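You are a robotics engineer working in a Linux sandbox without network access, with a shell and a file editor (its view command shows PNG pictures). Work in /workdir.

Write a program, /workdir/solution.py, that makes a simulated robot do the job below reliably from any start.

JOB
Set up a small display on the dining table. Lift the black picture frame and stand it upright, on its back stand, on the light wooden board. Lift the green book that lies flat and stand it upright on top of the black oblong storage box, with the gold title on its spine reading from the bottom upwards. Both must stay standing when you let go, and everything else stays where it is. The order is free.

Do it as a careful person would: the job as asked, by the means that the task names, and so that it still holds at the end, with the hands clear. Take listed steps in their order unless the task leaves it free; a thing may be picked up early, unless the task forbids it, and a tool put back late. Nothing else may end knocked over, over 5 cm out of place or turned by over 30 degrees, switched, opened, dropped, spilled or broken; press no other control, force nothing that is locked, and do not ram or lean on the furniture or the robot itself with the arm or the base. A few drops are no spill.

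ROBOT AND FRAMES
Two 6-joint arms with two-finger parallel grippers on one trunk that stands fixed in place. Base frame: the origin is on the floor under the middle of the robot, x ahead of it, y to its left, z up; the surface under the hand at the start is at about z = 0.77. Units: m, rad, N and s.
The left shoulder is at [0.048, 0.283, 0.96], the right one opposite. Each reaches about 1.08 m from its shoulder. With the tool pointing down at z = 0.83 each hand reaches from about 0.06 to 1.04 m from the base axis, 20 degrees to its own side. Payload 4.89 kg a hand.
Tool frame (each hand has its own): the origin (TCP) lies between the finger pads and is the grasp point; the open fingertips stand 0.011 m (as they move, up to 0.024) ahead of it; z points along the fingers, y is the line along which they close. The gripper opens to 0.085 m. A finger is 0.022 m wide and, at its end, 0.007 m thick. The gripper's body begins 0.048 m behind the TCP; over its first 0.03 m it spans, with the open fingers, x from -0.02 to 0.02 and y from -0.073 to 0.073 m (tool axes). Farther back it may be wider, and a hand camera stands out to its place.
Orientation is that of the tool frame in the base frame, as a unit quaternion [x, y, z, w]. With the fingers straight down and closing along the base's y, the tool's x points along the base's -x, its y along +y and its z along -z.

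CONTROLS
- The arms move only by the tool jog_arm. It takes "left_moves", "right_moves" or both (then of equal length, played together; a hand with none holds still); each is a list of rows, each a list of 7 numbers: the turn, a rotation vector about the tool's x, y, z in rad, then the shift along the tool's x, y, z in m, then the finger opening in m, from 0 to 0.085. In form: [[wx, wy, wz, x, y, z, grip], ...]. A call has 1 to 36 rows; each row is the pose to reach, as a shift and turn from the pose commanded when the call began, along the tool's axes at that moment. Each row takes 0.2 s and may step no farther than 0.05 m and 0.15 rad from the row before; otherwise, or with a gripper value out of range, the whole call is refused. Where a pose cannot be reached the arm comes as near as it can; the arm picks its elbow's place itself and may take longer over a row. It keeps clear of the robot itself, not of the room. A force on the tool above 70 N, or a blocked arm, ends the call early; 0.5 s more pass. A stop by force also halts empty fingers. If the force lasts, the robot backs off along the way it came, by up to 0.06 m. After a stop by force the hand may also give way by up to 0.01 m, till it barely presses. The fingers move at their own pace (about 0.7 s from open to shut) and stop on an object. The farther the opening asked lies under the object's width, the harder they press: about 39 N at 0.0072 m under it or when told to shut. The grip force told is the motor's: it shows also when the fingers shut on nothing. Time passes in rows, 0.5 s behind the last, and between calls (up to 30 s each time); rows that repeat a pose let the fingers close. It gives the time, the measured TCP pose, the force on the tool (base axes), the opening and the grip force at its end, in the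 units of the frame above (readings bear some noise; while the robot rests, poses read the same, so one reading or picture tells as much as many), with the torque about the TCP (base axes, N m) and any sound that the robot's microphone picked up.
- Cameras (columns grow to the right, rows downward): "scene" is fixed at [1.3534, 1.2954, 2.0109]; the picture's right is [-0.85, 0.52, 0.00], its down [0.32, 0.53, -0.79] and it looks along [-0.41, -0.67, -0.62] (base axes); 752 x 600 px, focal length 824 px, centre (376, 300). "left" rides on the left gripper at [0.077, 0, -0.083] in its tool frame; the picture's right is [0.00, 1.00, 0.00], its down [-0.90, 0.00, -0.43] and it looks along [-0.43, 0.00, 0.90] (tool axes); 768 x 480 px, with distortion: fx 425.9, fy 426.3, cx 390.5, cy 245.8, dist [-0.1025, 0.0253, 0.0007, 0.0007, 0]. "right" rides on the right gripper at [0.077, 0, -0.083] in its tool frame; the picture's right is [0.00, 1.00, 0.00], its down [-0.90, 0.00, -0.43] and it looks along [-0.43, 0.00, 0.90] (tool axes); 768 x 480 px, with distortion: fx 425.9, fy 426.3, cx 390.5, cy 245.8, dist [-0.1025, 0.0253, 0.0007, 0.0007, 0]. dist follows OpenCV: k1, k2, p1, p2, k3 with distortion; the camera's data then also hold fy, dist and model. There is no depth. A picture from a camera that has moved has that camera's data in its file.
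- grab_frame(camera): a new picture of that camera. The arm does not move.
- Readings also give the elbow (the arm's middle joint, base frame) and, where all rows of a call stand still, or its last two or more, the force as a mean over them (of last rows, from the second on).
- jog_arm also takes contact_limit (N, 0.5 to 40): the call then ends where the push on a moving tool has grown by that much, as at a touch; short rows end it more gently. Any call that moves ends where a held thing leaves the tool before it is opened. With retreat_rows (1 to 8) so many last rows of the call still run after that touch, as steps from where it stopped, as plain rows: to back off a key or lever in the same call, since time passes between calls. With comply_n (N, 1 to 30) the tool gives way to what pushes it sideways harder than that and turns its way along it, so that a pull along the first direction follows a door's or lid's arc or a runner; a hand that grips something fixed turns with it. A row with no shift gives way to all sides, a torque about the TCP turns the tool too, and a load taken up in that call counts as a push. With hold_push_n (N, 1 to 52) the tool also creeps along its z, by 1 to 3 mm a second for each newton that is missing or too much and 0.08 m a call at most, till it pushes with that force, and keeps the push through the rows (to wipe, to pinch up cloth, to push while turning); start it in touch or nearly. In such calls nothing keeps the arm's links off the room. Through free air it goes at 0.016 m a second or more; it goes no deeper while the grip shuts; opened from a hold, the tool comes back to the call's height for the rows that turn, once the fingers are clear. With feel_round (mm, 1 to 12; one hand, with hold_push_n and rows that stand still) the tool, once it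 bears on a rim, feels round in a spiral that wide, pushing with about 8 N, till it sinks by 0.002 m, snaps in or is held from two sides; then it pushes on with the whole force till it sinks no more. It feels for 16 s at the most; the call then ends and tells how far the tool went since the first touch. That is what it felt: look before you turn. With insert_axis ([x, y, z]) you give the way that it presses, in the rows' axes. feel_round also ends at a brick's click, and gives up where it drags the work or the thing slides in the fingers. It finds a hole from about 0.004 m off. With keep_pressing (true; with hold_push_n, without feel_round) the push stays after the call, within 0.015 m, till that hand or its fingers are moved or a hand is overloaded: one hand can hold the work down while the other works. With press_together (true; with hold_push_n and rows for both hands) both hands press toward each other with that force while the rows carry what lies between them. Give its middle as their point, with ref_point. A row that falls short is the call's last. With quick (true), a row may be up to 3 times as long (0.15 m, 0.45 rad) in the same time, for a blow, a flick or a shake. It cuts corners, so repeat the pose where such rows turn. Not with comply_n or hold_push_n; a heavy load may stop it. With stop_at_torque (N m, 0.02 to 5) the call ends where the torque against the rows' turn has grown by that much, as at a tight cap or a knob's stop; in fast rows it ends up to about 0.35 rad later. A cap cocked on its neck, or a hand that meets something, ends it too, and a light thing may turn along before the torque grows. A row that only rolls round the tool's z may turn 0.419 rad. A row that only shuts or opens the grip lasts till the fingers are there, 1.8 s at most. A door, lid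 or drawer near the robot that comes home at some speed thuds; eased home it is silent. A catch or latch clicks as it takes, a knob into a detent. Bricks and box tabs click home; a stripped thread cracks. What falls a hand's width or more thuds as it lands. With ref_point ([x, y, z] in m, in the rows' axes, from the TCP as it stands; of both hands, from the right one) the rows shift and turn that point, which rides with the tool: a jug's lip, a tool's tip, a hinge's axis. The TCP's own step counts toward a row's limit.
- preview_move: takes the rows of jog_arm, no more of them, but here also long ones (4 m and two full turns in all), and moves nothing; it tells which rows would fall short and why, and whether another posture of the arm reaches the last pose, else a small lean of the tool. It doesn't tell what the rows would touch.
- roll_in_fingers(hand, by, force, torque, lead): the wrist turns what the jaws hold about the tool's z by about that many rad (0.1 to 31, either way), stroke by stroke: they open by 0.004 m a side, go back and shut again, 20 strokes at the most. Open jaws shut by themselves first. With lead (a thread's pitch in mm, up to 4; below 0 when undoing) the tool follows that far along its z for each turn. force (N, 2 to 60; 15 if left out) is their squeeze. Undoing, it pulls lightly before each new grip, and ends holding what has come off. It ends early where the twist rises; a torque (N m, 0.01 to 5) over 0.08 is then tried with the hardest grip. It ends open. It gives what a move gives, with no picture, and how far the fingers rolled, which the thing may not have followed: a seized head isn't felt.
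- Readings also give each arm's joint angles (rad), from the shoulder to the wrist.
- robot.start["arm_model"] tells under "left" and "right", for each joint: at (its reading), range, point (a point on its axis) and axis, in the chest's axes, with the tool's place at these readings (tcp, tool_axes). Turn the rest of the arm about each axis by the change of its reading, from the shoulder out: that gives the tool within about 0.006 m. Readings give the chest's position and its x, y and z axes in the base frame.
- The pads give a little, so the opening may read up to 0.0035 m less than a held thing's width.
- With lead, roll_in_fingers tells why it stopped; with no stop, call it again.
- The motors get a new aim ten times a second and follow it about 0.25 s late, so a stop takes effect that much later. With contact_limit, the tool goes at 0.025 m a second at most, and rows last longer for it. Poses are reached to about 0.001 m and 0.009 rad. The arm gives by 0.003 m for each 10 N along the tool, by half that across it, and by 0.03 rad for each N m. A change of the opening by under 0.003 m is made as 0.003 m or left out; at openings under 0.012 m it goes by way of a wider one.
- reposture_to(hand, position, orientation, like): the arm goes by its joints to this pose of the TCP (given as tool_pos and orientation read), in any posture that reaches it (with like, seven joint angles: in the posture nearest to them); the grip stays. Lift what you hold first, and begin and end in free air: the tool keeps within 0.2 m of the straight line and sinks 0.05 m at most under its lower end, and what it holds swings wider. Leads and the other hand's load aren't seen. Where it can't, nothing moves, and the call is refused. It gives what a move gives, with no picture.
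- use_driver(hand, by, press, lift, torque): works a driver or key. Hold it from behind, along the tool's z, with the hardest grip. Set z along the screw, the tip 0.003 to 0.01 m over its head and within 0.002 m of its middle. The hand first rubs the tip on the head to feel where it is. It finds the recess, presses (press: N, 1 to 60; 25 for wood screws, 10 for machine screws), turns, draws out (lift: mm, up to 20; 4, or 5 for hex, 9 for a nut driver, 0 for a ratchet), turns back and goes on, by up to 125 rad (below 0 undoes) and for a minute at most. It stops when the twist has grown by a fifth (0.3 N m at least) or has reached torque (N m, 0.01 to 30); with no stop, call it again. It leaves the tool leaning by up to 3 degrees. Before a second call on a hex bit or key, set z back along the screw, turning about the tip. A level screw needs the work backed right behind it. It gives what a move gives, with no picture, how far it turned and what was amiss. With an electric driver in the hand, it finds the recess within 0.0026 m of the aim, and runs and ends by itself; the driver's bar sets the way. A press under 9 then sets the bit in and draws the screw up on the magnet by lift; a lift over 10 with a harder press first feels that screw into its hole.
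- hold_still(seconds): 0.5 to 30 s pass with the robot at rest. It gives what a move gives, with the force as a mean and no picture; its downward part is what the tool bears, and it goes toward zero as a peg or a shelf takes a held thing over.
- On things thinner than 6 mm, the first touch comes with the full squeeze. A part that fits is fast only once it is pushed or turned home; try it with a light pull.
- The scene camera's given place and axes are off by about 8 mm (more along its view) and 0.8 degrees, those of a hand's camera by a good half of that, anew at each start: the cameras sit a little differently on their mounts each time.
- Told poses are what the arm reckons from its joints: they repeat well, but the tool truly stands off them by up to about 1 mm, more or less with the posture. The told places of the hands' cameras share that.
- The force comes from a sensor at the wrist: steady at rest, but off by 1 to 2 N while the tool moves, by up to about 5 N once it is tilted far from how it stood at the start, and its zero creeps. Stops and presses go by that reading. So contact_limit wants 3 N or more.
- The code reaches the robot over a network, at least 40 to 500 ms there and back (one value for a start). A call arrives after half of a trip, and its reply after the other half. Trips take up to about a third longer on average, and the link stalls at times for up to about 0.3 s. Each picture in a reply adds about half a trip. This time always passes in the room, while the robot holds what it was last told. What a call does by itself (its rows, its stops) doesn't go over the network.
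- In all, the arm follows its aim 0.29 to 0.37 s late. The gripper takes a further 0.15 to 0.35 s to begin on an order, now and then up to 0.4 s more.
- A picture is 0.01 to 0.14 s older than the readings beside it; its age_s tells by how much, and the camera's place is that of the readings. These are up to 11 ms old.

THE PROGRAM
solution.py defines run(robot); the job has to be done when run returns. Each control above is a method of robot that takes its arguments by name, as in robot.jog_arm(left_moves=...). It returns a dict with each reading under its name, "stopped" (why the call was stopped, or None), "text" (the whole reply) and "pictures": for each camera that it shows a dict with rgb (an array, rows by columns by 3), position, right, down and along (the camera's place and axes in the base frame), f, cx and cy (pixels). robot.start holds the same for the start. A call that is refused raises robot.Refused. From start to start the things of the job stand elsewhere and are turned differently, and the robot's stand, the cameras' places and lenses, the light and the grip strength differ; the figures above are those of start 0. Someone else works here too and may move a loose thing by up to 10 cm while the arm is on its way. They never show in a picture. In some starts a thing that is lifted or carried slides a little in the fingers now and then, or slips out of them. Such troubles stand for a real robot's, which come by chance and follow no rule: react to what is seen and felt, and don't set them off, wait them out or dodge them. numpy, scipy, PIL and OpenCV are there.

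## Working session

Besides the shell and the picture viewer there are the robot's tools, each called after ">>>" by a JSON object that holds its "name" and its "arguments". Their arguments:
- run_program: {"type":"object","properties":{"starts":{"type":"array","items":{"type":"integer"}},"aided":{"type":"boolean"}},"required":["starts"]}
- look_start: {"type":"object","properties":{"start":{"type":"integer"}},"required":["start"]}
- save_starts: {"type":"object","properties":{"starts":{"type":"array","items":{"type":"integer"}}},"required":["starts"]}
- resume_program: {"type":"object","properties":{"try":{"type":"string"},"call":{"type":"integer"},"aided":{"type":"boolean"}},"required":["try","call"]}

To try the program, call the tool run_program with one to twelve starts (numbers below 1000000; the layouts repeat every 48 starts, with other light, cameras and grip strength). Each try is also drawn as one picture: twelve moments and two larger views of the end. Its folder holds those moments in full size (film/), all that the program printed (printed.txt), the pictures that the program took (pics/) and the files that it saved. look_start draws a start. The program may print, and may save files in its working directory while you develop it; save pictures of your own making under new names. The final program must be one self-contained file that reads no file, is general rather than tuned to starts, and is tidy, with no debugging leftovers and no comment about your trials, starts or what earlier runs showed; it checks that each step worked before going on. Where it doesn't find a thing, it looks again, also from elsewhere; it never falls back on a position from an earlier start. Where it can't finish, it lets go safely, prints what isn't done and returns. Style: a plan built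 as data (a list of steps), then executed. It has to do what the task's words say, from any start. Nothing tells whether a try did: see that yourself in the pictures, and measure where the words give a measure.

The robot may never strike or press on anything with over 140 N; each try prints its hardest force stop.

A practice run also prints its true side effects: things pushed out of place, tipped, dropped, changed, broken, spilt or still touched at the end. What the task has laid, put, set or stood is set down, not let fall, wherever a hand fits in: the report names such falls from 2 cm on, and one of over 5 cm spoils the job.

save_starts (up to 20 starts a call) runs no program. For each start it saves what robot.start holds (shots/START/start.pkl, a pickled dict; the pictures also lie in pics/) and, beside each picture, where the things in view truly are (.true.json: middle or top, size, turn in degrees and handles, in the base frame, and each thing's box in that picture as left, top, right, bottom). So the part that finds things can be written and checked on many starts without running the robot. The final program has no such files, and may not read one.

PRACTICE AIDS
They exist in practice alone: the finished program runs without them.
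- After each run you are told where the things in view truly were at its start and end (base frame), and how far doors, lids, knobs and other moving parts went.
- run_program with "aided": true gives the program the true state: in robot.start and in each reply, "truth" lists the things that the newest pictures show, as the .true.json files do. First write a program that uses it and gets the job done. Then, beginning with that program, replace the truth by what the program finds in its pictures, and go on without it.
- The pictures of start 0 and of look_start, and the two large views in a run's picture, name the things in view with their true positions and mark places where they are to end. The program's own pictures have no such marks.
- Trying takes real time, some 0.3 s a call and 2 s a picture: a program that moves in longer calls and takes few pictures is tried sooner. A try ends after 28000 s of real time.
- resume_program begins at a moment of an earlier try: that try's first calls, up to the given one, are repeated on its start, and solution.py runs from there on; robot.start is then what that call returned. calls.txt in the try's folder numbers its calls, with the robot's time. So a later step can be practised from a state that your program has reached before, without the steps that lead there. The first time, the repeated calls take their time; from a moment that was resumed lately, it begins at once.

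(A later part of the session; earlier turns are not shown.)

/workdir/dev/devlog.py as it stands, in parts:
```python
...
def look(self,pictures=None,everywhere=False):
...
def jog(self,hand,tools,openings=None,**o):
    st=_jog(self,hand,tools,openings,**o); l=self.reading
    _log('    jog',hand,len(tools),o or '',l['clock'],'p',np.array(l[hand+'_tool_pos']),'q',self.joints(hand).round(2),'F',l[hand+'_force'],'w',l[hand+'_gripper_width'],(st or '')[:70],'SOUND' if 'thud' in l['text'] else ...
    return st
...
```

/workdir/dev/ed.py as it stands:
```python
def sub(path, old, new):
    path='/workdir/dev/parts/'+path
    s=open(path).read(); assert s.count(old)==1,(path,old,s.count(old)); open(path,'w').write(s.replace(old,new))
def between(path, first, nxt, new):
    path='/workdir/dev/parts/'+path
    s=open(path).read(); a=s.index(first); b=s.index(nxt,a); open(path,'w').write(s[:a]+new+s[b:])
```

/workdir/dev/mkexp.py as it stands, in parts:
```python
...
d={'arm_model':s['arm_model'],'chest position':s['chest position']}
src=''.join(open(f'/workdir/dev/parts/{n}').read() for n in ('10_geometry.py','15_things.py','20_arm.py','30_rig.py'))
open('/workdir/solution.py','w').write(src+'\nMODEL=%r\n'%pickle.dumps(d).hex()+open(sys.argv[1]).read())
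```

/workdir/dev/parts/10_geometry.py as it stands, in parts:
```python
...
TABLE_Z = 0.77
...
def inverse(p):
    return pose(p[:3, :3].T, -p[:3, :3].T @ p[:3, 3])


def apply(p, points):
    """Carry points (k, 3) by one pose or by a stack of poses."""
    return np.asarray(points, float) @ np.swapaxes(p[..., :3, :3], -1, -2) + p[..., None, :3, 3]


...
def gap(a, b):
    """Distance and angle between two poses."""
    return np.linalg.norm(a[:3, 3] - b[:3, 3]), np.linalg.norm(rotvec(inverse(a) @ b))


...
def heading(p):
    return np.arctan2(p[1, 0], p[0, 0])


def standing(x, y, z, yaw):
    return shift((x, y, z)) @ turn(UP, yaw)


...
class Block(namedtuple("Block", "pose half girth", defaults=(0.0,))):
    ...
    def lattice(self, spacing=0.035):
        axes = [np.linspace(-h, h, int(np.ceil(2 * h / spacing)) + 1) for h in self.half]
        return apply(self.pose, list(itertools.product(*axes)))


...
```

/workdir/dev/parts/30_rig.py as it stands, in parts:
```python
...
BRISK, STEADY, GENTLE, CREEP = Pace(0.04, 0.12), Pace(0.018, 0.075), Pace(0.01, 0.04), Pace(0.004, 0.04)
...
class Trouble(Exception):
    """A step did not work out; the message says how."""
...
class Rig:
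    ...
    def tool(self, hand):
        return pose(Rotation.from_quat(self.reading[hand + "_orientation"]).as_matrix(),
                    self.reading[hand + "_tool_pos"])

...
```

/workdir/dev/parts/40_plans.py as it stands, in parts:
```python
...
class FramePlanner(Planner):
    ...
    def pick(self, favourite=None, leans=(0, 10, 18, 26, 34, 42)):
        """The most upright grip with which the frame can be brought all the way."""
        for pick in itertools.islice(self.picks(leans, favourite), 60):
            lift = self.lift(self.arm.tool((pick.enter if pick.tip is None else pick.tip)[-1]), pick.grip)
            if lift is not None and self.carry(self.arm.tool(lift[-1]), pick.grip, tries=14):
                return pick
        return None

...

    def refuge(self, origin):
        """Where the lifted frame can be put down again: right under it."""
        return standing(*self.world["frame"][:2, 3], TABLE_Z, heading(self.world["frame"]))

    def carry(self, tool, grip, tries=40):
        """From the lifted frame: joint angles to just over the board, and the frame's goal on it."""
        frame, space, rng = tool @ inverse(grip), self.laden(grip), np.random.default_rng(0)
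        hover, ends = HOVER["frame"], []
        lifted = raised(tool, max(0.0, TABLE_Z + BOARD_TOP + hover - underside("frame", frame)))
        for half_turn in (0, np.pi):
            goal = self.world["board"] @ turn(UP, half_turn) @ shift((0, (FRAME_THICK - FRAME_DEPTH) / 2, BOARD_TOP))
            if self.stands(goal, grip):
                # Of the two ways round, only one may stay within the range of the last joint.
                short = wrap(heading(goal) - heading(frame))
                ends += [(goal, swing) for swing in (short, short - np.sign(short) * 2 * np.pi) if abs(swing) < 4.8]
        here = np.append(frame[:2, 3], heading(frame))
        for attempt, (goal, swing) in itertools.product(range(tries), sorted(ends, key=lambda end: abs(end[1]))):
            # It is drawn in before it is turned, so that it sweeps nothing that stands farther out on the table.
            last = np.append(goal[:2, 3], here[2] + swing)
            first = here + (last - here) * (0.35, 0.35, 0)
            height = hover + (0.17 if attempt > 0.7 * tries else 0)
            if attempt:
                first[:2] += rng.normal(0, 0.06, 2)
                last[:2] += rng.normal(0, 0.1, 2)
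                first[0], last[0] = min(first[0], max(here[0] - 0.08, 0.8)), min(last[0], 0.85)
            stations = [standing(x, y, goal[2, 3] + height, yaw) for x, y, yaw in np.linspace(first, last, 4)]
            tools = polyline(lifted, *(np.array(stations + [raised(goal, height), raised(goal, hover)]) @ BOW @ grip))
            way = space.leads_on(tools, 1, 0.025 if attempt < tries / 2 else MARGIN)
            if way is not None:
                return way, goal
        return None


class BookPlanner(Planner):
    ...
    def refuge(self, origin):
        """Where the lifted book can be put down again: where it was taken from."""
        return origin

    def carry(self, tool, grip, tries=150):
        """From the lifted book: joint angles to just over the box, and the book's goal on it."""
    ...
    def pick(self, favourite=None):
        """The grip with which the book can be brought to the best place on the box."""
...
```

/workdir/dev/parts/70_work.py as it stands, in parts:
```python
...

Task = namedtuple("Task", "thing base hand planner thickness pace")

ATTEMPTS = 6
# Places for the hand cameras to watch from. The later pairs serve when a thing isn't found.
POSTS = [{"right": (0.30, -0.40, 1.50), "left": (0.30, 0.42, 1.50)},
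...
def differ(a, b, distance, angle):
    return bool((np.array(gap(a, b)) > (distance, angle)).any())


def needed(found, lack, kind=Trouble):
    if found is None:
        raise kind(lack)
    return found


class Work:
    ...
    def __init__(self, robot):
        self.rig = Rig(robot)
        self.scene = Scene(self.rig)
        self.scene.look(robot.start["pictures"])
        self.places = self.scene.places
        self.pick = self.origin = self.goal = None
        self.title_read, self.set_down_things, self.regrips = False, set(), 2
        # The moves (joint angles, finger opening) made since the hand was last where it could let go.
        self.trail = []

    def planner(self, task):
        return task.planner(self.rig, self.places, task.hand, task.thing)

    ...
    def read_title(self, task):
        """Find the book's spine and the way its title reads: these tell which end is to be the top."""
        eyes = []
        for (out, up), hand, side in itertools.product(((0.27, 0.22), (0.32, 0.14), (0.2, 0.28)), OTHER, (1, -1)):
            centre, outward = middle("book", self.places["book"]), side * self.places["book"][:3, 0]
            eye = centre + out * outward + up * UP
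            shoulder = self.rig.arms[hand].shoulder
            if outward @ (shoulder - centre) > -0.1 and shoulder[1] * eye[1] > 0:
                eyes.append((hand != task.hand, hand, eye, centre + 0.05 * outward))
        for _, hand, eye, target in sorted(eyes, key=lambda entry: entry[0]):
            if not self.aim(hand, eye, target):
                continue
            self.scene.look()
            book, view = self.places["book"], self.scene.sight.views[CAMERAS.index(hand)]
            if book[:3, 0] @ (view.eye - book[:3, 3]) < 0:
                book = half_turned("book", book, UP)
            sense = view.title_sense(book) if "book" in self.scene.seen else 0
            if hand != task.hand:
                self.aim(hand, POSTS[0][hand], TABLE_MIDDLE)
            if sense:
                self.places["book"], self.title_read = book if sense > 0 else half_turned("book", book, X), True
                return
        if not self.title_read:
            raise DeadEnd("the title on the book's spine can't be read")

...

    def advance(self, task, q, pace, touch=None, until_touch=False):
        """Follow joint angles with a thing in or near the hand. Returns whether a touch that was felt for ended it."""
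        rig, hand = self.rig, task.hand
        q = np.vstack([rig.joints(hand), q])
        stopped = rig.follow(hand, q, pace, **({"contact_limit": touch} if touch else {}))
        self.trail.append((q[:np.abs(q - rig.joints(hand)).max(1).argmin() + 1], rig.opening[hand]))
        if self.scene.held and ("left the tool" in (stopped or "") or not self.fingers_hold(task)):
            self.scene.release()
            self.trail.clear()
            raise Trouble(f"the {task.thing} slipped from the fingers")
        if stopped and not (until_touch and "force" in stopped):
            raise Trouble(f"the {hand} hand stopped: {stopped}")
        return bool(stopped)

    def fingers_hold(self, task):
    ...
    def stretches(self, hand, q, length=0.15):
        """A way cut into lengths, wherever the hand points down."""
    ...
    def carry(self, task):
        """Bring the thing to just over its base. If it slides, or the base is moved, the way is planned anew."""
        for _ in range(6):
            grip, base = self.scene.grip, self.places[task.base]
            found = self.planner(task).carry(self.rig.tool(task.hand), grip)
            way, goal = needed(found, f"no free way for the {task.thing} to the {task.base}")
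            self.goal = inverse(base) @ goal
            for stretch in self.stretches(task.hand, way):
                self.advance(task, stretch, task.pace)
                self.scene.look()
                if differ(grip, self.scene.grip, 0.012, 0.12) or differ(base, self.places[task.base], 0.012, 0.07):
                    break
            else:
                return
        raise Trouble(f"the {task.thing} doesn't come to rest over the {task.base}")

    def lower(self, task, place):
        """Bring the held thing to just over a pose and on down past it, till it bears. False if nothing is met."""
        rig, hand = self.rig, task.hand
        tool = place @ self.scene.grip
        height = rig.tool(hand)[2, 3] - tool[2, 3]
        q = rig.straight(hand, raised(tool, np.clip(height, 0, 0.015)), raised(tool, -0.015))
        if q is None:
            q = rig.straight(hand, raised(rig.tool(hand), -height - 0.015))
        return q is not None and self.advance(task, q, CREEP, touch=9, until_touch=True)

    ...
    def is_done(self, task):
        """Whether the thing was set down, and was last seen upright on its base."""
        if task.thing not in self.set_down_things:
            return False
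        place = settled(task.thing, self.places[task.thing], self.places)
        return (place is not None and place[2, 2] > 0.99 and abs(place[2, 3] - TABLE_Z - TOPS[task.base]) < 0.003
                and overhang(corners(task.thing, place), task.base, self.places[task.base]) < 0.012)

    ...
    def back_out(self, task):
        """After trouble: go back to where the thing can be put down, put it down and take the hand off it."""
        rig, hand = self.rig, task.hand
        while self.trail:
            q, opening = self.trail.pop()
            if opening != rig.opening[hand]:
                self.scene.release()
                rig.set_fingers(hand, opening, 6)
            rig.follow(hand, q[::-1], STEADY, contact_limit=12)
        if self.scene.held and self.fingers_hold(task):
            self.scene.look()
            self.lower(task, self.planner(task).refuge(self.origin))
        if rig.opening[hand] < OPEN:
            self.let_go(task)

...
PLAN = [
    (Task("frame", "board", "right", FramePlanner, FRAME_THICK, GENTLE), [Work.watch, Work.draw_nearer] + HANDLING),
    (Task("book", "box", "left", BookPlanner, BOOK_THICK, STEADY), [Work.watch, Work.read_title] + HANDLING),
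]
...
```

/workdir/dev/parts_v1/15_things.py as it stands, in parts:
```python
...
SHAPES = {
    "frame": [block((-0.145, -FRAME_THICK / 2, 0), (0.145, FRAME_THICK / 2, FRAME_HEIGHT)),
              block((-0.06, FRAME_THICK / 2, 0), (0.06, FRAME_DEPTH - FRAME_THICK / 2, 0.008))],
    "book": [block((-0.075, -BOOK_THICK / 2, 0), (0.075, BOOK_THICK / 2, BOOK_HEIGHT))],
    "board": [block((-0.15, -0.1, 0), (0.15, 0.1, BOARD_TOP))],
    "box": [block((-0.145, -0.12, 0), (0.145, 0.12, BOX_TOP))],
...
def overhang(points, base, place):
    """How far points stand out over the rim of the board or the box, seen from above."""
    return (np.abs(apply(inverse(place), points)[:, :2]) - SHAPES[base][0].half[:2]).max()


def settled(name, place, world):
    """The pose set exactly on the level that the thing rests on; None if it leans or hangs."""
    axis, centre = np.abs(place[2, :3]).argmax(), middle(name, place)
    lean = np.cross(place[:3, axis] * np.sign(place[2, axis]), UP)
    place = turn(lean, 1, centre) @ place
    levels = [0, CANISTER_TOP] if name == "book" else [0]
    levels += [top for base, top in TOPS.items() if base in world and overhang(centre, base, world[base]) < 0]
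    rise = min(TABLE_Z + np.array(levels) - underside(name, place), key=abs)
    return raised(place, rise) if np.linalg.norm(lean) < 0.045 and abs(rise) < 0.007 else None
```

```bash
cd /workdir/runs; sed -n 1,62p 014_start29/log.txt | cut -c1-250; for s in 4 14 28; do echo == $s; awk '/^book/{exit} {print}' 014_start$s/log.txt | grep -v "jog left" | cut -c1-230 | tail -42; done
```

```text
  look 0.0 cpu 3.9  book[0.519 0.182 0.933] frame[ 0.793 -0.345  0.935] box[0.866 0.311 0.832] board[ 0.49  -0.367  0.78 ]
frame watch
    jog right 13  7.5 p [ 0.376 -0.391  1.415] q [-0.34 -0.19  0.96  0.76  1.58 -0.47] F [-0.5, 0.2, -0.1] w 0.085  
    jog left 15  11.5 p [0.339 0.325 1.457] q [-0.59 -0.3   0.92  0.53  1.15 -1.79] F [-1.2, 0.6, -0.9] w 0.085  
  look 11.5 cpu 2.7  book[ 1 -1  0] frame[-2  0  0] box[ 2 -2  1] board[ 0 -1  0]
frame draw_nearer
frame reach_for
    jog right 11  18.8 p [ 0.639 -0.392  1.262] q [-0.18  0.23  1.    1.22  1.57  0.72] F [-0.3, -0.1, 0.6] w 0.085  
  look 18.8 cpu 3.2  book[ 1 -1  0] frame[-1 -3  0] box[ 2 -2  1] board[-1 -1  0]
    jog right 7  25.9 p [ 0.747 -0.357  1.137] q [-0.1   0.45  1.02  1.48  1.57  1.34] F [-0.5, -0.4, 0.3] w 0.085  
  look 25.9 cpu 3.1  book[ 1 -1  0] frame[-2 -2  0] box[ 1 -1  1] board[0 0 0]
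  pick (0, 1, 0) None
frame grasp
    jog right 10 {'contact_limit': 6} 34.6 p [ 0.745 -0.357  1.066] q [-0.1   0.45  1.21  1.66  1.57  1.34] F [-0.1, -0.2, 0.5] w 0.085  
  look 34.6 cpu 0.8  book[ 1 -1  0] frame[-2 -3  0] box[ 1 -1  1] board[-1  0  0]
    jog right 8  40.7 p [ 0.745 -0.357  1.066] q [-0.1   0.45  1.22  1.67  1.57  1.34] F [0.3, 0.2, 0.4] w 0.0218  
frame lift
    jog right 9  43.6 p [ 0.737 -0.36   1.115] q [-0.11  0.4   1.16  1.6   1.56  1.33] F [-0.2, -0.1, -7.3] w 0.0218  
  look 43.6 cpu 0.5  book[ 0 -1  0] frame[-1 -2 -1] box[ 1 -1  1] board[-1  0  0] grip [0.005 0.002 0.33 ]
>>> frame: the frame has slid to the fingertips
  look 43.6 cpu 0.7  book[ 0 -1  0] frame[-2 -2 -2] box[ 1 -1  0] board[-1  0  0] grip [0.005 0.002 0.33 ]
    jog right 12 {'contact_limit': 9} 50.6 p [ 0.746 -0.359  1.098] q [-0.11  0.44  1.15  1.59  1.56  1.33] F [-0.8, -0.1, -4.6] w 0.0218 stopped in row 11 (right hand): the force on the tool changed by as mu 
    jog right 10  54.2 p [ 0.746 -0.359  1.098] q [-0.11  0.44  1.15  1.6   1.56  1.33] F [0.1, 0.1, 0.0] w 0.085  
    jog right 9  57.1 p [ 0.696 -0.364  1.183] q [-0.13  0.32  1.1   1.43  1.56  1.31] F [0.3, 0.3, -0.2] w 0.085  
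  look 57.1 cpu 2.5  book[ 0 -1  0] frame[ 0 -2  0]MOVED[  4.   1. -18.] box[ 1 -1  1] board[-1 -1  0]
frame watch
    jog right 15  65.1 p [ 0.375 -0.391  1.417] q [-0.34 -0.19  0.96  0.75  1.58 -0.46] F [-0.3, 0.5, 0.2] w 0.085  
  look 65.1 cpu 2.9  book[ 1 -1  0] frame[-1  0  0] box[ 1 -1  1] board[ 0 -1  0]
frame draw_nearer
frame reach_for
    jog right 11  72.6 p [ 0.643 -0.388  1.256] q [-0.18  0.23  1.01  1.24  1.57  0.74] F [-0.5, 0.0, 0.3] w 0.085  
  look 72.6 cpu 2.4  book[ 1 -1  0] frame[ 0 -2  0] box[ 1 -1  1] board[-1 -1  0]
    jog right 7  78.8 p [ 0.744 -0.354  1.135] q [-0.1   0.45  1.03  1.48  1.57  1.34] F [-0.4, -0.5, 0.4] w 0.085  
  look 78.8 cpu 0.7  book[ 1 -1  0] frame[-1 -1  0] box[ 1 -1  1] board[0 0 0]
  pick (0, 1, 0) None
frame grasp
    jog right 10 {'contact_limit': 6} 85.2 p [ 0.744 -0.353  1.066] q [-0.1   0.44  1.22  1.67  1.57  1.34] F [-0.2, 0.1, 0.1] w 0.085  
  look 85.2 cpu 0.7  book[ 1 -1  0] frame[-1 -2  0] box[ 1 -1  1] board[-1  0  0]
    jog right 8  91.1 p [ 0.744 -0.353  1.067] q [-0.1   0.44  1.22  1.67  1.57  1.34] F [0.2, 0.0, 0.1] w 0.0218  
frame lift
    jog right 9  94.0 p [ 0.735 -0.355  1.115] q [-0.1   0.4   1.16  1.59  1.57  1.33] F [-0.4, -0.2, -7.3] w 0.0218  
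  look 94.0 cpu 0.6  book[ 0 -1  0] frame[-1 -2 -1] box[ 1 -1  0] board[-1  0  0] grip [-0.001  0.001  0.297]
frame carry
    jog right 22  100.7 p [ 0.608 -0.39   1.117] q [-0.2   0.07  1.57  1.67  1.55  0.92] F [-0.1, -0.2, -0.4] w 0.0 stopped in row 19 (right hand): the held thing left the tool; the comm 
>>> frame: the frame slipped from the fingers
    jog right 10  105.5 p [ 0.607 -0.39   1.117] q [-0.2   0.07  1.57  1.67  1.55  0.92] F [-0.4, -0.5, 0.3] w 0.0846  
    jog right 9  108.4 p [ 0.555 -0.394  1.203] q [-0.24 -0.05  1.47  1.46  1.54  0.89] F [0.1, -0.3, 0.0] w 0.0846  
  look 108.4 cpu 5.4  book[ 0 -1  0] frame(UNSEEN)[121   5 136]WRONG(array([ 0.535, -0.372,  0.851]), -73.0, 90)MOVED[-253.  -25. -134.] box[ 1 -1  0] board[-1  1  0]
frame watch
    jog right 13  119.0 p [ 0.368 -0.395  1.409] q [-0.33 -0.16  0.94  0.69  1.61 -0.41] F [-0.2, -0.1, 0.3] w 0.0846  
  look 119.0 cpu 7.1  book[ 1 -2  0] frame(UNSEEN)[121   5 136]WRONG(array([ 0.535, -0.372,  0.851]), -73.0, 90) box[ 1 -1  0] board[-1  1  0]
    jog right 11  130.7 p [ 0.546 -0.466  1.358] q [-0.5   0.04  0.96  1.    1.32 -1.58] F [-0.2, -0.9, 0.1] w 0.0846  
    jog left 8  133.3 p [0.537 0.408 1.396] q [-0.44  0.06  0.85  0.88  1.23 -1.64] F [-1.2, 0.5, -0.2] w 0.085  
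  look 133.3 cpu 6.7  book[ 0 -1  0] frame(UNSEEN)[121   5 136]WRONG(array([ 0.535, -0.372,  0.851]), -73.0, 90) box[ 1 -2  0] board(UNSEEN)[-1  1  0]
    jog right 11  144.8 p [ 0.547 -0.205  1.365] q [ 0.17  0.26  0.66  0.9   1.58 -0.33] F [-0.5, -0.2, 0.1] w 0.0846  
    jog left 10  147.8 p [0.519 0.138 1.378] q [ 0.27  0.18  0.77  1.05  1.51 -0.55] F [-0.6, 0.6, 0.3] w 0.085  
  look 147.8 cpu 8.3  book[ 1 -1  0] frame(UNSEEN)[121   5 136]WRONG(array([ 0.535, -0.372,  0.851]), -73.0, 90) box[ 1 -2  0] board(UNSEEN)[-1  1  0]
>>> frame: the frame isn't to be seen
book watch
    jog left 10  160.6 p [0.377 0.386 1.426] q [-0.39 -0.25  1.    0.83  1.49 -0.81] F [-0.3, 0.4, -0.1] w 0.085  
    jog right 10  163.7 p [ 0.355 -0.312  1.452] q [-0.44 -0.31  0.98  0.71  1.2  -1.45] F [-0.1, -1.0, -0.4] w 0.0846  
  look 163.7 cpu 7.5  book[ 0 -2  0] frame(UNSEEN)[121   5 136]WRONG(array([ 0.535, -0.372,  0.851]), -73.0, 90) box[ 0 -2  0] board(UNSEEN)[-1  1  0]
== 4
  look 74.9 cpu 1.0  book[ 1 -1  0] frame[1 0 1] box[2 0 0] board[ 2 -1  0] grip [0.008 0.    0.345]
>>> frame: the frame has slid to the fingertips
  look 74.9 cpu 1.1  book[ 1 -1  0] frame[1 0 1] box[2 0 0] board[ 1 -1  0] grip [0.008 0.    0.345]
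    jog right 13 {'contact_limit': 9} 83.7 p [ 0.826 -0.003  1.116] q [ 0.46  0.87  0.54  1.71  2.01 -2.22] F [-1.2, 1.7, -6.0] w 0.022 stopped in row 11 (right hand): the force on the tool changed by as mu 
    jog right 10  88.8 p [ 0.826 -0.003  1.117] q [ 0.46  0.87  0.54  1.71  2.01 -2.22] F [-0.8, 1.1, 0.2] w 0.0853  
    jog right 11  92.1 p [ 0.747 -0.006  1.202] q [ 0.51  0.67  0.67  1.62  2.02 -2.17] F [-0.8, 1.6, 0.0] w 0.0853  
  look 92.1 cpu 0.8  book[ 1 -1  0] frame[ 1 -1  0]MOVED[ -3.  -4. -12.] box[2 0 0] board[ 1 -1  0]
frame watch
    jog right 20  100.0 p [ 0.371 -0.35   1.428] q [-0.31 -0.26  1.    0.82  1.45 -0.93] F [-0.5, 0.9, -0.2] w 0.0853  
  look 100.0 cpu 0.8  book[ 2 -1  0] frame[ 1 -2  0] box[2 0 0] board[ 1 -1  0]
frame draw_nearer
frame reach_for
    jog right 16  107.3 p [ 0.771 -0.131  1.245] q [ 0.28  0.67  0.47  1.33  1.79 -1.92] F [-0.9, 0.3, 0.3] w 0.0853  
  look 107.3 cpu 0.4  book[ 1 -1  0] frame[ 1 -1  0] box[2 0 0] board[ 0 -2  0]
    jog right 7  112.1 p [0.808 0.006 1.136] q [ 0.45  0.92  0.33  1.47  1.88 -2.2 ] F [-1.0, 0.7, 0.3] w 0.0853  
  look 112.1 cpu 1.2  book[ 1 -1  0] frame[ 1 -2  0] box[2 0 0] board[ 1 -1  0]
  pick (-22, 1, 0) None
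frame grasp
    jog right 10 {'contact_limit': 6} 119.4 p [ 0.833 -0.009  1.072] q [ 0.42  0.91  0.53  1.67  1.88 -2.23] F [-1.4, 1.5, 0.4] w 0.0853  
  look 119.4 cpu 0.6  book[ 1 -1  0] frame[ 2 -1  0] box[3 0 0] board[ 1 -1  0]
    jog right 8  125.7 p [ 0.833 -0.008  1.071] q [ 0.42  0.91  0.53  1.67  1.88 -2.23] F [-1.5, 0.9, 0.3] w 0.022  
frame lift
    jog right 9  128.6 p [ 0.82  -0.008  1.121] q [ 0.43  0.94  0.34  1.48  1.9  -2.22] F [-1.5, 0.6, -7.1] w 0.022  
  look 128.6 cpu 0.6  book[ 1 -1  0] frame[ 2 -1  1] box[3 0 0] board[ 1 -1  0] grip [0.  0.  0.3]
frame carry
    jog right 22  136.6 p [ 0.722 -0.114  1.132] q [ 0.36  0.46  1.13  1.8   1.9  -2.18] F [6.2, 5.5, 19.1] w 0.022  
  look 136.6 cpu 0.6  book[ 0 -1  0] frame[ 1 -2 -1] box[3 0 1] board[ 0 -2  0] grip [ 0.01  -0.002  0.353]
    jog right 20  144.3 p [ 0.671 -0.176  1.163] q [ 0.31  0.41  1.06  1.45  1.95 -1.94] F [-0.2, 0.6, -5.6] w 0.022  
    jog right 20  149.4 p [ 0.63  -0.226  1.173] q [ 0.23  0.39  1.01  1.19  1.88 -1.3 ] F [0.2, 0.1, -5.2] w 0.022  
  look 149.4 cpu 0.7  book[ 0 -1  0] frame[ 0 -5  0] box[3 0 0] board[ 1 -2  0] grip [ 0.014 -0.002  0.352]
    jog right 25  158.1 p [ 0.569 -0.299  1.173] q [ 0.03  0.28  1.13  1.05  1.68 -0.61] F [1.3, -0.1, -5.5] w 0.022  
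  look 158.1 cpu 0.7  book[0 0 0] frame[ 0 -1  1] box[3 0 0] board[ 1 -2  0] grip [ 0.012 -0.002  0.351]
frame set_down
    jog right 15 {'contact_limit': 9} 164.3 p [ 0.563 -0.287  1.143] q [ 0.06  0.3   1.18  1.06  1.71 -0.56] F [1.7, -1.3, -4.8] w 0.022 stopped in row 12 (right hand): the force on the tool changed by as mu 
  look 164.3 cpu 0.8  book[0 0 0] frame[0 0 2] box[3 0 0] board[ 1 -1  0] grip [ 0.011 -0.001  0.35 ]
frame let_go
    jog right 10  171.3 p [ 0.563 -0.287  1.143] q [ 0.06  0.3   1.18  1.06  1.71 -0.56] F [1.6, -0.6, 1.7] w 0.0853  
    jog right 10  174.5 p [ 0.544 -0.287  1.228] q [ 0.07  0.3   0.96  0.84  1.71 -0.55] F [1.2, -0.3, 1.7] w 0.0853  
  look 174.5 cpu 0.7  book[1 0 0] frame[1 0 0] box[3 0 0] board[ 2 -1  0]
frame inspect
    jog right 9  179.9 p [ 0.362 -0.366  1.412] q [-0.23 -0.19  0.96  0.72  1.62 -0.73] F [0.2, -0.2, 0.2] w 0.0853  
  look 182.0 cpu 0.4  book[1 0 0] frame[2 0 0] box[3 0 1] board[ 2 -2  0]
== 14
    jog right 9  33.2 p [ 0.94  -0.114  1.125] q [0.1  0.96 0.38 1.71 1.2  2.35] F [-0.3, -0.5, -8.5] w 0.0221  
  look 33.2 cpu 0.7  book[0 0 0] frame[2 1 0] box[2 1 0] board[2 0 0] grip [-0.    -0.001  0.307]
frame carry
    jog right 20  38.3 p [ 0.822 -0.14   1.127] q [0.08 0.52 1.12 2.03 1.2  2.33] F [0.2, -0.8, -0.8] w 0.0032 stopped in row 17 (right hand): the held thing left the tool; the comm 
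>>> frame: the frame slipped from the fingers
    jog right 10  43.0 p [ 0.822 -0.14   1.127] q [0.08 0.52 1.12 2.03 1.21 2.33] F [0.3, -0.6, -0.9] w 0.0852  
    jog right 10  45.7 p [ 0.749 -0.188  1.211] q [0.01 0.3  1.22 1.88 1.18 2.26] F [0.4, -0.2, -1.2] w 0.0852  
  look 45.7 cpu 6.8  book[ 1 -1  0] frame[ 3 -1  0]MOVED[-80. -20. -50.] box[2 1 0] board[3 0 0]
frame watch
    jog right 25  58.6 p [ 0.376 -0.362  1.426] q [-0.32 -0.25  1.    0.84  1.48 -0.78] F [0.4, 0.0, 0.0] w 0.0852  
  look 58.6 cpu 0.5  book[ 1 -1  0] frame[ 2 -1  0] box[2 1 0] board[ 3 -1  0]
frame draw_nearer
frame reach_for
    jog right 20  64.3 p [ 0.782 -0.238  1.248] q [0.03 0.63 0.49 1.23 1.46 1.63] F [-0.4, -0.2, 0.2] w 0.0852  
  look 64.3 cpu 0.6  book[ 0 -1  0] frame[ 3 -1  0] box[2 1 0] board[2 0 0]
    jog right 8  67.7 p [ 0.858 -0.148  1.136] q [0.13 0.89 0.33 1.34 1.44 2.34] F [0.2, -0.2, 0.0] w 0.0852  
  look 67.7 cpu 0.4  book[0 0 0] frame[2 0 0] box[2 1 0] board[3 0 0]
  pick (-10, 1, 0) None
frame grasp
    jog right 10 {'contact_limit': 6} 72.5 p [ 0.864 -0.137  1.066] q [0.14 0.84 0.6  1.57 1.45 2.35] F [-0.1, -0.7, -0.2] w 0.0852  
  look 72.5 cpu 0.5  book[0 0 0] frame[3 0 0] box[2 1 0] board[3 0 0]
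    jog right 8  76.9 p [ 0.864 -0.137  1.066] q [0.14 0.85 0.6  1.56 1.44 2.34] F [0.1, -0.3, -0.1] w 0.0221  
frame lift
    jog right 9  79.4 p [ 0.856 -0.132  1.116] q [0.16 0.83 0.5  1.48 1.47 2.35] F [-0.6, -0.4, -6.9] w 0.0221  
  look 79.4 cpu 0.5  book[0 0 0] frame[2 1 1] box[1 1 0] board[3 1 0] grip [-0.001 -0.001  0.296]
frame carry
    jog right 22  85.5 p [ 0.726 -0.2    1.13 ] q [0.07 0.38 1.18 1.69 1.42 2.03] F [3.9, 9.6, 22.4] w 0.0221  
  look 85.5 cpu 0.6  book[0 0 0] frame[ 2  0 -1] box[2 1 0] board[1 0 0] grip [ 0.008 -0.     0.349]
    jog right 25  92.3 p [ 0.647 -0.25   1.157] q [0.03 0.24 1.26 1.5  1.5  1.54] F [0.6, 0.2, -7.1] w 0.0221  
    jog right 25  98.0 p [ 0.6   -0.291  1.169] q [-0.04  0.14  1.34  1.41  1.5   0.57] F [0.3, 0.0, -6.9] w 0.0221  
    jog right 25  103.7 p [ 0.554 -0.323  1.168] q [-0.07  0.05  1.44  1.39  1.59 -0.34] F [0.2, -0.1, -6.3] w 0.0221  
  look 103.7 cpu 0.7  book[0 0 0] frame[ 1  1 -1] box[2 1 0] board[ 3 -1  0] grip [0.007 0.001 0.349]
frame set_down
    jog right 15 {'contact_limit': 9} 108.1 p [ 0.551 -0.313  1.138] q [-0.04  0.02  1.55  1.51  1.61 -0.34] F [-0.6, -0.3, -4.7] w 0.0221 stopped in row 13 (right hand): the force on the tool changed by as mu 
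  look 108.1 cpu 0.5  book[0 0 0] frame[2 0 0] box[2 1 0] board[ 3 -2  0] grip [0.006 0.001 0.348]
frame let_go
    jog right 10  113.7 p [ 0.55  -0.312  1.138] q [-0.03  0.02  1.55  1.52  1.61 -0.34] F [0.5, -0.5, 0.7] w 0.0852  
    jog right 9  116.2 p [ 0.505 -0.32   1.223] q [-0.05 -0.07  1.42  1.3   1.61 -0.36] F [0.7, -0.1, -0.2] w 0.0852  
  look 116.2 cpu 0.4  book[0 0 0] frame[ 2 -1  0] box[2 1 0] board[ 2 -2  0]
frame inspect
    jog right 9  119.5 p [ 0.362 -0.37   1.411] q [-0.24 -0.18  0.95  0.71  1.63 -0.65] F [0.3, 0.3, 0.2] w 0.0852  
  look 121.2 cpu 0.6  book[0 0 0] frame[2 0 0] box[2 1 0] board[ 3 -1  0]
== 28
    jog right 10 {'contact_limit': 6} 113.3 p [ 0.438 -0.175  1.086] q [ 0.27 -0.14  1.84  1.7   1.57  2.23] F [0.0, 0.7, 0.7] w 0.0848  
  look 113.3 cpu 0.5  book[ 0 -1  0] frame[ 0 -2  0] box[3 0 1] board[ 2 -2  0]
    jog right 8  117.5 p [ 0.437 -0.176  1.086] q [ 0.27 -0.14  1.84  1.7   1.57  2.23] F [-0.4, 0.8, 1.0] w 0.022  
frame lift
    jog right 7  120.2 p [ 0.428 -0.173  1.116] q [ 0.3  -0.18  1.81  1.66  1.59  2.26] F [0.5, 0.4, -5.5] w 0.022  
  look 120.2 cpu 0.7  book[ 0 -1  0] frame[ 0 -1  0] box[3 0 1] board[ 2 -2  0] grip [ 0.001 -0.001  0.326]
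>>> frame: the frame has slid to the fingertips
  look 120.2 cpu 0.6  book[ 0 -1  0] frame[ 0 -1  0] box[3 0 1] board[ 2 -2  0] grip [ 0.001 -0.001  0.326]
    jog right 13 {'contact_limit': 9} 123.6 p [ 0.434 -0.176  1.116] q [ 0.28 -0.16  1.79  1.64  1.57  2.23] F [0.1, 0.2, -5.0] w 0.022 stopped in row 5 (right hand): the force on the tool changed by as muc 
    jog right 10  127.1 p [ 0.436 -0.176  1.116] q [ 0.27 -0.15  1.78  1.63  1.57  2.23] F [0.4, 0.7, 0.3] w 0.0851  
    jog right 9  129.6 p [ 0.393 -0.203  1.201] q [ 0.23 -0.26  1.65  1.39  1.57  2.19] F [0.2, 0.8, 1.1] w 0.0851  
  look 129.6 cpu 0.7  book[ 1 -1  0] frame[ 1 -1  0] box[3 0 1] board[ 2 -2  0]
frame watch
    jog right 27  136.7 p [ 0.34  -0.344  1.411] q [-0.14 -0.23  1.    0.73  1.65 -1.09] F [0.2, 0.4, 0.6] w 0.0851  
  look 136.7 cpu 0.6  book[ 1 -1  0] frame[ 2 -1  0] box[ 3 -1  0] board[ 2 -2  0]
frame draw_nearer
frame reach_for
    jog right 15  141.3 p [ 0.426 -0.269  1.29 ] q [ 0.08 -0.18  1.35  1.14  1.61  0.64] F [-0.2, 0.7, 0.4] w 0.0851  
  look 141.3 cpu 3.4  book[ 0 -1  0] frame[ 1 -1  0] box[ 3 -1  0] board[ 1 -2  0]
    jog right 14  148.5 p [ 0.439 -0.176  1.156] q [ 0.27 -0.15  1.67  1.52  1.57  2.22] F [1.0, 0.4, 1.2] w 0.0851  
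  look 148.5 cpu 0.6  book[ 0 -1  0] frame[ 1 -1  0] box[3 0 1] board[ 2 -2  0]
  pick (0, 1, 0) None
frame grasp
    jog right 10 {'contact_limit': 6} 153.2 p [ 0.439 -0.177  1.085] q [ 0.27 -0.13  1.84  1.7   1.57  2.22] F [0.2, 1.0, 0.9] w 0.0851  
  look 153.2 cpu 0.5  book[ 0 -1  0] frame[ 1 -1  0] box[3 0 1] board[ 2 -2  0]
    jog right 8  157.5 p [ 0.438 -0.177  1.086] q [ 0.27 -0.14  1.84  1.7   1.57  2.22] F [-0.8, 1.5, 0.9] w 0.022  
frame lift
    jog right 7  159.5 p [ 0.427 -0.175  1.116] q [ 0.29 -0.18  1.81  1.66  1.59  2.25] F [0.0, 0.6, -6.8] w 0.022  
  look 159.5 cpu 0.6  book[ 0 -1  0] frame[ 0 -2  0] box[3 0 1] board[ 0.463 -0.208  0.78 ] grip [ 0.    -0.001  0.295]
frame carry
    jog right 5  162.1 p [ 0.405 -0.188  1.115] q [ 0.28 -0.24  1.85  1.63  1.6   2.2 ] F [0.3, 1.4, -6.3] w 0.022  
  look 162.1 cpu 0.7  book[ 0 -1  0] frame[ 1 -1  1] box[3 0 1] board[ 0.463 -0.208  0.78 ] grip [ 0.    -0.001  0.296]
frame set_down
    jog right 15 {'contact_limit': 9} 166.0 p [ 0.415 -0.191  1.09 ] q [ 0.26 -0.21  1.89  1.68  1.58  2.17] F [-0.8, 0.2, -2.3] w 0.022 stopped in row 12 (right hand): the force on the tool changed by as mu 
  look 166.0 cpu 0.6  book[ 0 -1  0] frame[ 0 -1  1] box[3 0 1] board[ 2 -2  0] grip [ 0.001 -0.001  0.299]
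frame let_go
    jog right 10  170.4 p [ 0.415 -0.191  1.09 ] q [ 0.26 -0.2   1.89  1.68  1.58  2.17] F [0.4, 0.3, 1.0] w 0.0851  
    jog right 9  172.9 p [ 0.373 -0.218  1.175] q [ 0.21 -0.33  1.76  1.42  1.58  2.13] F [0.8, 1.1, 1.0] w 0.0851  
  look 172.9 cpu 0.7  book[ 1 -1  0] frame[ 0 -2  0] box[3 0 1] board[ 2 -2  0]
frame inspect
    jog right 27  180.0 p [ 0.339 -0.345  1.409] q [-0.13 -0.22  1.    0.72  1.67 -1.09] F [0.7, 0.7, 1.0] w 0.0851  
  look 180.0 cpu 0.6  book[ 1 -1  0] frame[ 1 -1  0] box[ 2 -1  0] board[ 2 -2  0]
```

View /workdir/runs/014_start29/film.png

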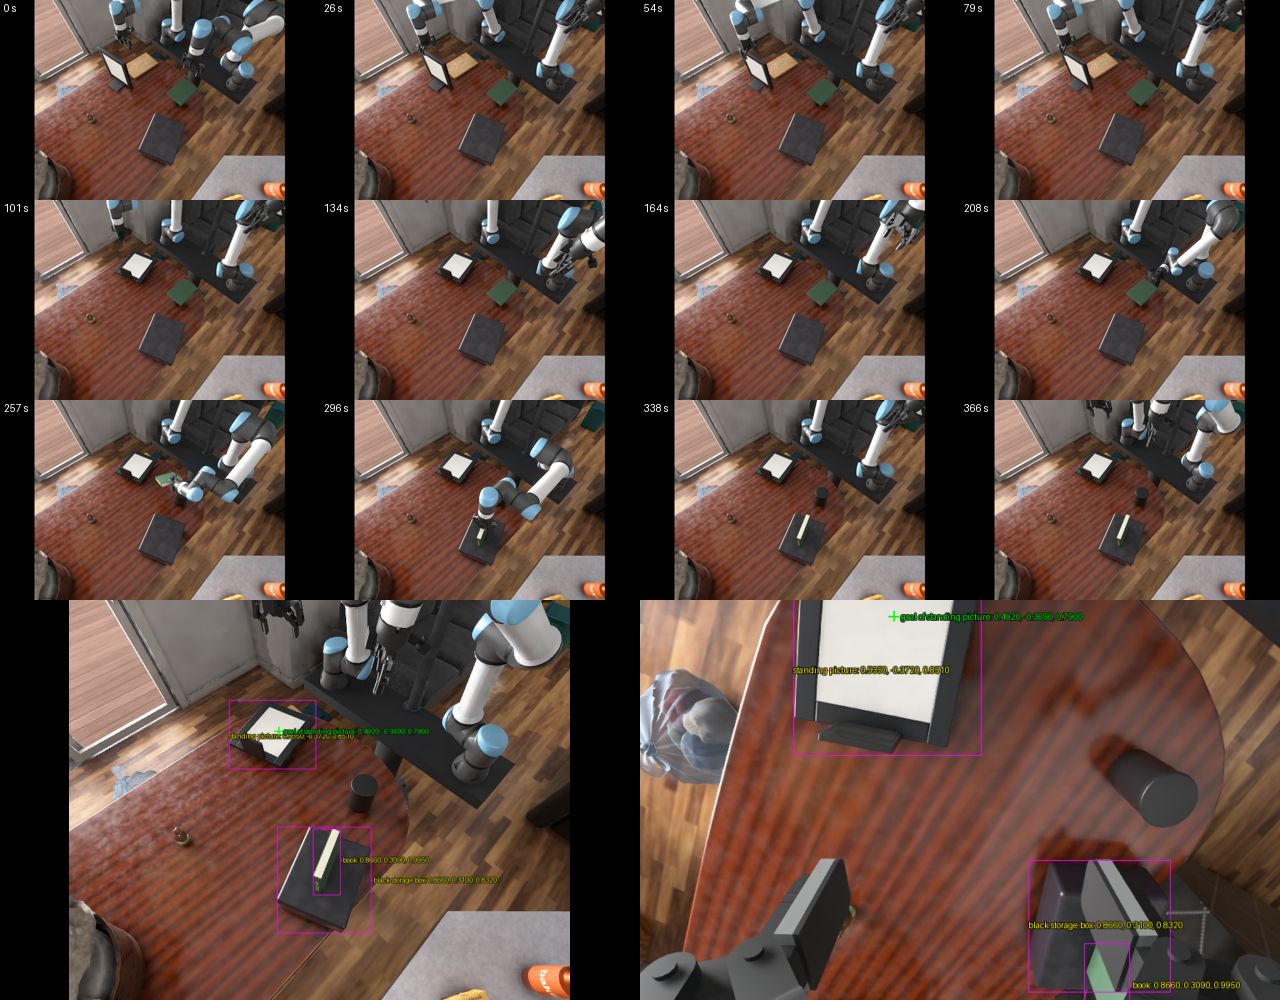

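```bash
cd /workdir/runs; grep -n -B14 -A4 "slipped" 014_start28/log.txt | cut -c1-250; grep -h "changed by" 014_start28/calls.txt | head -3; head -c 1500 014_start28/calls.txt
```

```text
35-  pick (0, 1, 0) None
36-frame grasp
37-    jog right 10 {'contact_limit': 6} 60.6 p [ 0.767 -0.366  1.066] q [-0.12  0.5   1.13  1.64  1.57  1.88] F [0.3, 0.6, 0.5] w 0.0851  
38-  look 60.6 cpu 0.8  book[ 1 -1  0] frame[ 2 -3  0] box[3 0 1] board[ 3 -2  0]
39-    jog right 8  65.1 p [ 0.766 -0.366  1.066] q [-0.12  0.5   1.14  1.64  1.57  1.88] F [-0.4, 1.0, 0.5] w 0.022  
40-frame lift
41-    jog right 9  67.6 p [ 0.759 -0.361  1.115] q [-0.1   0.46  1.08  1.57  1.58  1.89] F [0.6, 0.5, -6.9] w 0.022  
42-  look 67.6 cpu 0.6  book[ 1 -1  0] frame[ 2 -2 -1] box[3 0 1] board[ 2 -2  0] grip [-0.001 -0.002  0.297]
43-frame carry
44-    jog right 17  73.1 p [ 0.634 -0.302  1.119] q [-0.02  0.16  1.47  1.67  1.59  1.97] F [0.5, -1.3, 3.9] w 0.022  
45-  look 73.1 cpu 0.7  book[1 0 0] frame[ 1 -2 -1] box[3 0 0] board[ 1 -1  0] grip [-0.01  -0.002  0.35 ]
46-    jog right 22  79.2 p [ 0.509 -0.233  1.169] q [ 0.12 -0.06  1.57  1.52  1.57  2.09] F [0.1, 0.5, -6.5] w 0.022  
47-  look 79.2 cpu 0.5  book[0 0 0] frame[ 0 -2  0] box[3 0 0] board[ 1 -1  0] grip [-0.011 -0.001  0.349]
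48-    jog right 14  82.8 p [ 0.416 -0.182  1.171] q [ 0.28 -0.2   1.69  1.5   1.59  2.2 ] F [-0.4, 1.2, 0.9] w 0.0 stopped in row 12 (right hand): the held thing left the tool; the comm 
49:>>> frame: the frame slipped from the fingers
50-    jog right 10  87.3 p [ 0.416 -0.182  1.171] q [ 0.28 -0.2   1.69  1.5   1.59  2.2 ] F [0.0, 0.7, 1.2] w 0.0848  
51-    jog right 9  89.8 p [ 0.373 -0.209  1.256] q [ 0.24 -0.29  1.52  1.25  1.58  2.16] F [0.4, 0.5, 0.2] w 0.0848  
52-  look 89.8 cpu 0.6  book[0 0 0] frame[ 0 -2  0]MOVED[-73.  67. -31.] box[3 0 1] board[ 2 -2  0]
53-frame watch
1 5.7 s jog_arm
2 9.4 s jog_arm
3 9.5 s grab_frame
4 9.6 s grab_frame
5 9.7 s grab_frame
6 14.3 s jog_arm
7 14.4 s grab_frame
8 14.5 s grab_frame
9 14.6 s grab_frame
10 17.8 s jog_arm
11 17.8 s grab_frame
12 17.9 s grab_frame
13 18.1 s grab_frame
14 22.3 s jog_arm
15 22.4 s grab_frame
16 22.5 s grab_frame
17 22.6 s grab_frame
18 26.8 s jog_arm
19 29.8 s jog_arm
20 30.0 s grab_frame
21 30.1 s grab_frame
22 30.2 s grab_frame
23 31.0 s grab_frame
24 31.1 s grab_frame
25 31.3 s grab_frame
26 33.9 s jog_arm
27 38.5 s jog_arm
28 41.0 s jog_arm
29 41.1 s grab_frame
30 41.2 s grab_frame
31 41.3 s grab_frame
32 47.1 s jog_arm
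33 47.1 s grab_frame
34 47.2 s grab_frame
35 47.4 s grab_frame
36 52.2 s jog_arm
37 52.2 s grab_frame
38 52.4 s grab_frame
39 52.5 s grab_frame
40 55.8 s jog_arm
41 55.9 s grab_frame
42 56.0 s grab_frame
43 56.1 s grab_frame
44 60.6 s jog_arm
45 60.7 s grab_frame
46 60.8 s grab_frame
47 60.9 s grab_frame
48 65.1 s jog_arm
49 67.6 s jog_arm
50 67.7 s grab_frame
51 67.8 s grab_frame
52 67.9 s grab_frame
53 73.1 s jog_arm
54 73.2 s grab_frame
55 73.3 s grab_frame
56 73.4 s grab_frame
57 79.2 s jog_arm
58 79.2 s grab_frame
59 79.4 s grab_frame
60 79.5 s grab_frame
61 82.8 s jog_arm
62 87.3 s jog_arm
63 89.8 s jog_arm
64 89.9 s grab_frame
65 90.0 s grab_frame
66 90.1 s grab_frame
67 96.6 s jog_arm
68 98.1 s jog_arm
69 98.1 s grab_frame
70 98.2 s grab_frame
71 98.3 s grab_frame
72 102.5 s jog_arm
73 102.6 s grab_frame
74 102.7 s grab_frame
75 102.8 s grab_frame
76 108.
```

```bash
cd /workdir/dev; python - <<'E'
from ed import *
P='15_things.py'
sub(P,'''    """How far points stand out over the rim of the board or the box, seen from above."""
    return (np.abs(apply(inverse(place), points)[:, :2]) - SHAPES[base][0].half[:2]).max()
''','''    """How far each point stands out over the rim of the board or the box, seen from above."""
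    return (np.abs(apply(inverse(place), points)[:, :2]) - SHAPES[base][0].half[:2]).max(1)
''')
sub(P,'overhang(centre, base, world[base]) < 0]','overhang(centre, base, world[base])[0] < 0]')
P='40_plans.py'
between(P,'''    def refuge(self, origin):
        """Where the lifted frame''','    def carry(self, tool, grip, tries=40)','''    def refuge(self, origin):
        """Where the lifted frame can be put down again: right under it, unless that is astride the board's rim."""
        place = standing(*self.world["frame"][:2, 3], TABLE_Z, heading(self.world["frame"]))
        points = apply(place, np.concatenate([part.lattice(0.02) for part in SHAPES["frame"]]))
        out = overhang(points, "board", self.world["board"])
        return place if out.min() > 0.008 or out.max() < 0.005 else None

''')
sub(P,'''        """Where the lifted book can be put down again: where it was taken from."""
        return origin
''','''        """Where the lifted book can be put down again: where it was taken from, while it is still near."""
        return origin if gap(origin, self.world["book"])[0] < 0.08 else None
''')
sub(P,'''                first[:2] += rng.normal(0, 0.06, 2)
                last[:2] += rng.normal(0, 0.1, 2)
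                first[0], last[0] = min(first[0], max(here[0] - 0.08, 0.8)), min(last[0], 0.85)
''','''                # Detours stay over the table, and no farther out than the frame has been.
                low = np.minimum(np.minimum(here, last)[:2], (0.45, -0.35))
                first[:2] = np.clip(first[:2] + rng.normal(0, 0.06, 2), low, (max(here[0] - 0.08, 0.8), 0.3))
                last[:2] = np.clip(last[:2] + rng.normal(0, 0.1, 2), low, (0.85, 0.3))
''')
P='70_work.py'
sub(P,'''Task = namedtuple("Task", "thing base hand planner thickness pace")

ATTEMPTS = 6
''','''# guard: the change of force at which carrying stops, for a thing that is carried close over the table.
Task = namedtuple("Task", "thing base hand planner thickness pace guard")

ATTEMPTS, REGRIPS = 10, 5
''')
sub(P,'FRAME_THICK, GENTLE)','FRAME_THICK, GENTLE, 4.5)')
sub(P,'BOOK_THICK, STEADY)','BOOK_THICK, STEADY, None)')
sub(P,'False, set(), 2','False, set(), REGRIPS')
sub(P,'''        self.scene.look()
        if self.regrips and self.scene.grip[2, 3] - self.pick.grip[2, 3] > 0.016:
            self.regrips -= 1
            raise Trouble(f"the {task.thing} has slid to the fingertips")
''','''        self.scene.look()

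    def check_grip(self, task):
        """A thing that has slid far is put down and taken anew, where there is a place for that."""
        slid = self.scene.grip[2, 3] - self.pick.grip[2, 3] > 0.016
        if slid and self.regrips and self.planner(task).refuge(self.origin) is not None:
            self.regrips -= 1
            self.trail.clear()
            raise Trouble(f"the {task.thing} has slid toward the fingertips")
''')
between(P,'''        for _ in range(6):
            grip, base''','''        raise Trouble(f"the {task.thing} doesn't come to rest''','''        for _ in range(12):
            self.check_grip(task)
            grip, base = self.scene.grip, self.places[task.base]
            found = self.planner(task).carry(self.rig.tool(task.hand), grip)
            way, goal = needed(found, f"no free way for the {task.thing} to the {task.base}")
            self.goal = inverse(base) @ goal
            for stretch in self.stretches(task.hand, way):
                stopped = self.advance(task, stretch, task.pace, task.guard, may_stop=True)
                self.scene.look()
                if (stopped or differ(grip, self.scene.grip, 0.012, 0.12)
                        or differ(base, self.places[task.base], 0.012, 0.07)):
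                    break
            else:
                return
''')
sub(P,'''touch=None, until_touch=False):
        """Follow joint angles with a thing in or near the hand. Returns whether a touch that was felt for ended it."""''','''touch=None, may_stop=False):
        """Follow joint angles with a thing in or near the hand. Returns why it stopped early, where it may."""''')
sub(P,'''        if stopped and not (until_touch and "force" in stopped):
            raise Trouble(f"the {hand} hand stopped: {stopped}")
        return bool(stopped)
''','''        if stopped and not may_stop:
            raise Trouble(f"the {hand} hand stopped: {stopped}")
        return stopped or ""
''')
sub(P,'''self.advance(task, q, CREEP, touch=9, until_touch=True)''','''"force" in self.advance(task, q, CREEP, touch=9, may_stop=True)''')
sub(P,'''self.places[task.base]) < 0.012)''','''self.places[task.base]).max() < 0.012)''')
sub(P,'''            self.lower(task, self.planner(task).refuge(self.origin))
''','''            refuge = self.planner(task).refuge(self.origin)
            self.lower(task, self.origin if refuge is None else refuge)
''')
E
sed -i "s/(st or '')\[:70\]/(st or '')[:130]/" devlog.py; ./build.sh dev;  export OMP_NUM_THREADS=1 OPENBLAS_NUM_THREADS=1; python t2.py | awk '{print $1,$(NF-3),$(NF-1)}' | tr '\n' ';'
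```

```text
1576 ../solution.py
0 31 1.12;1 33 1.12;2 26 1.12;3 59 1.12;4 49 1.13;5 33 1.12;6 42 1.12;7 34 1.12;8 22 1.12;9 30 1.12;10 41 1.13;11 30 1.13;12 51 1.12;13 25 1.12;14 35 1.13;15 21 1.12;16 30 1.12;17 44 1.13;18 74 1.13;19 30 1.12;20 35 1.12;21 25 1.13;22 39 1.12;23 35 1.12;24 30 1.13;25 34 1.12;26 32 1.12;27 40 1.12;28 31 1.12;29 34 1.12;30 30 1.12;31 35 1.12;32 26 1.12;33 25 1.12;34 21 1.12;35 29 1.13;
```

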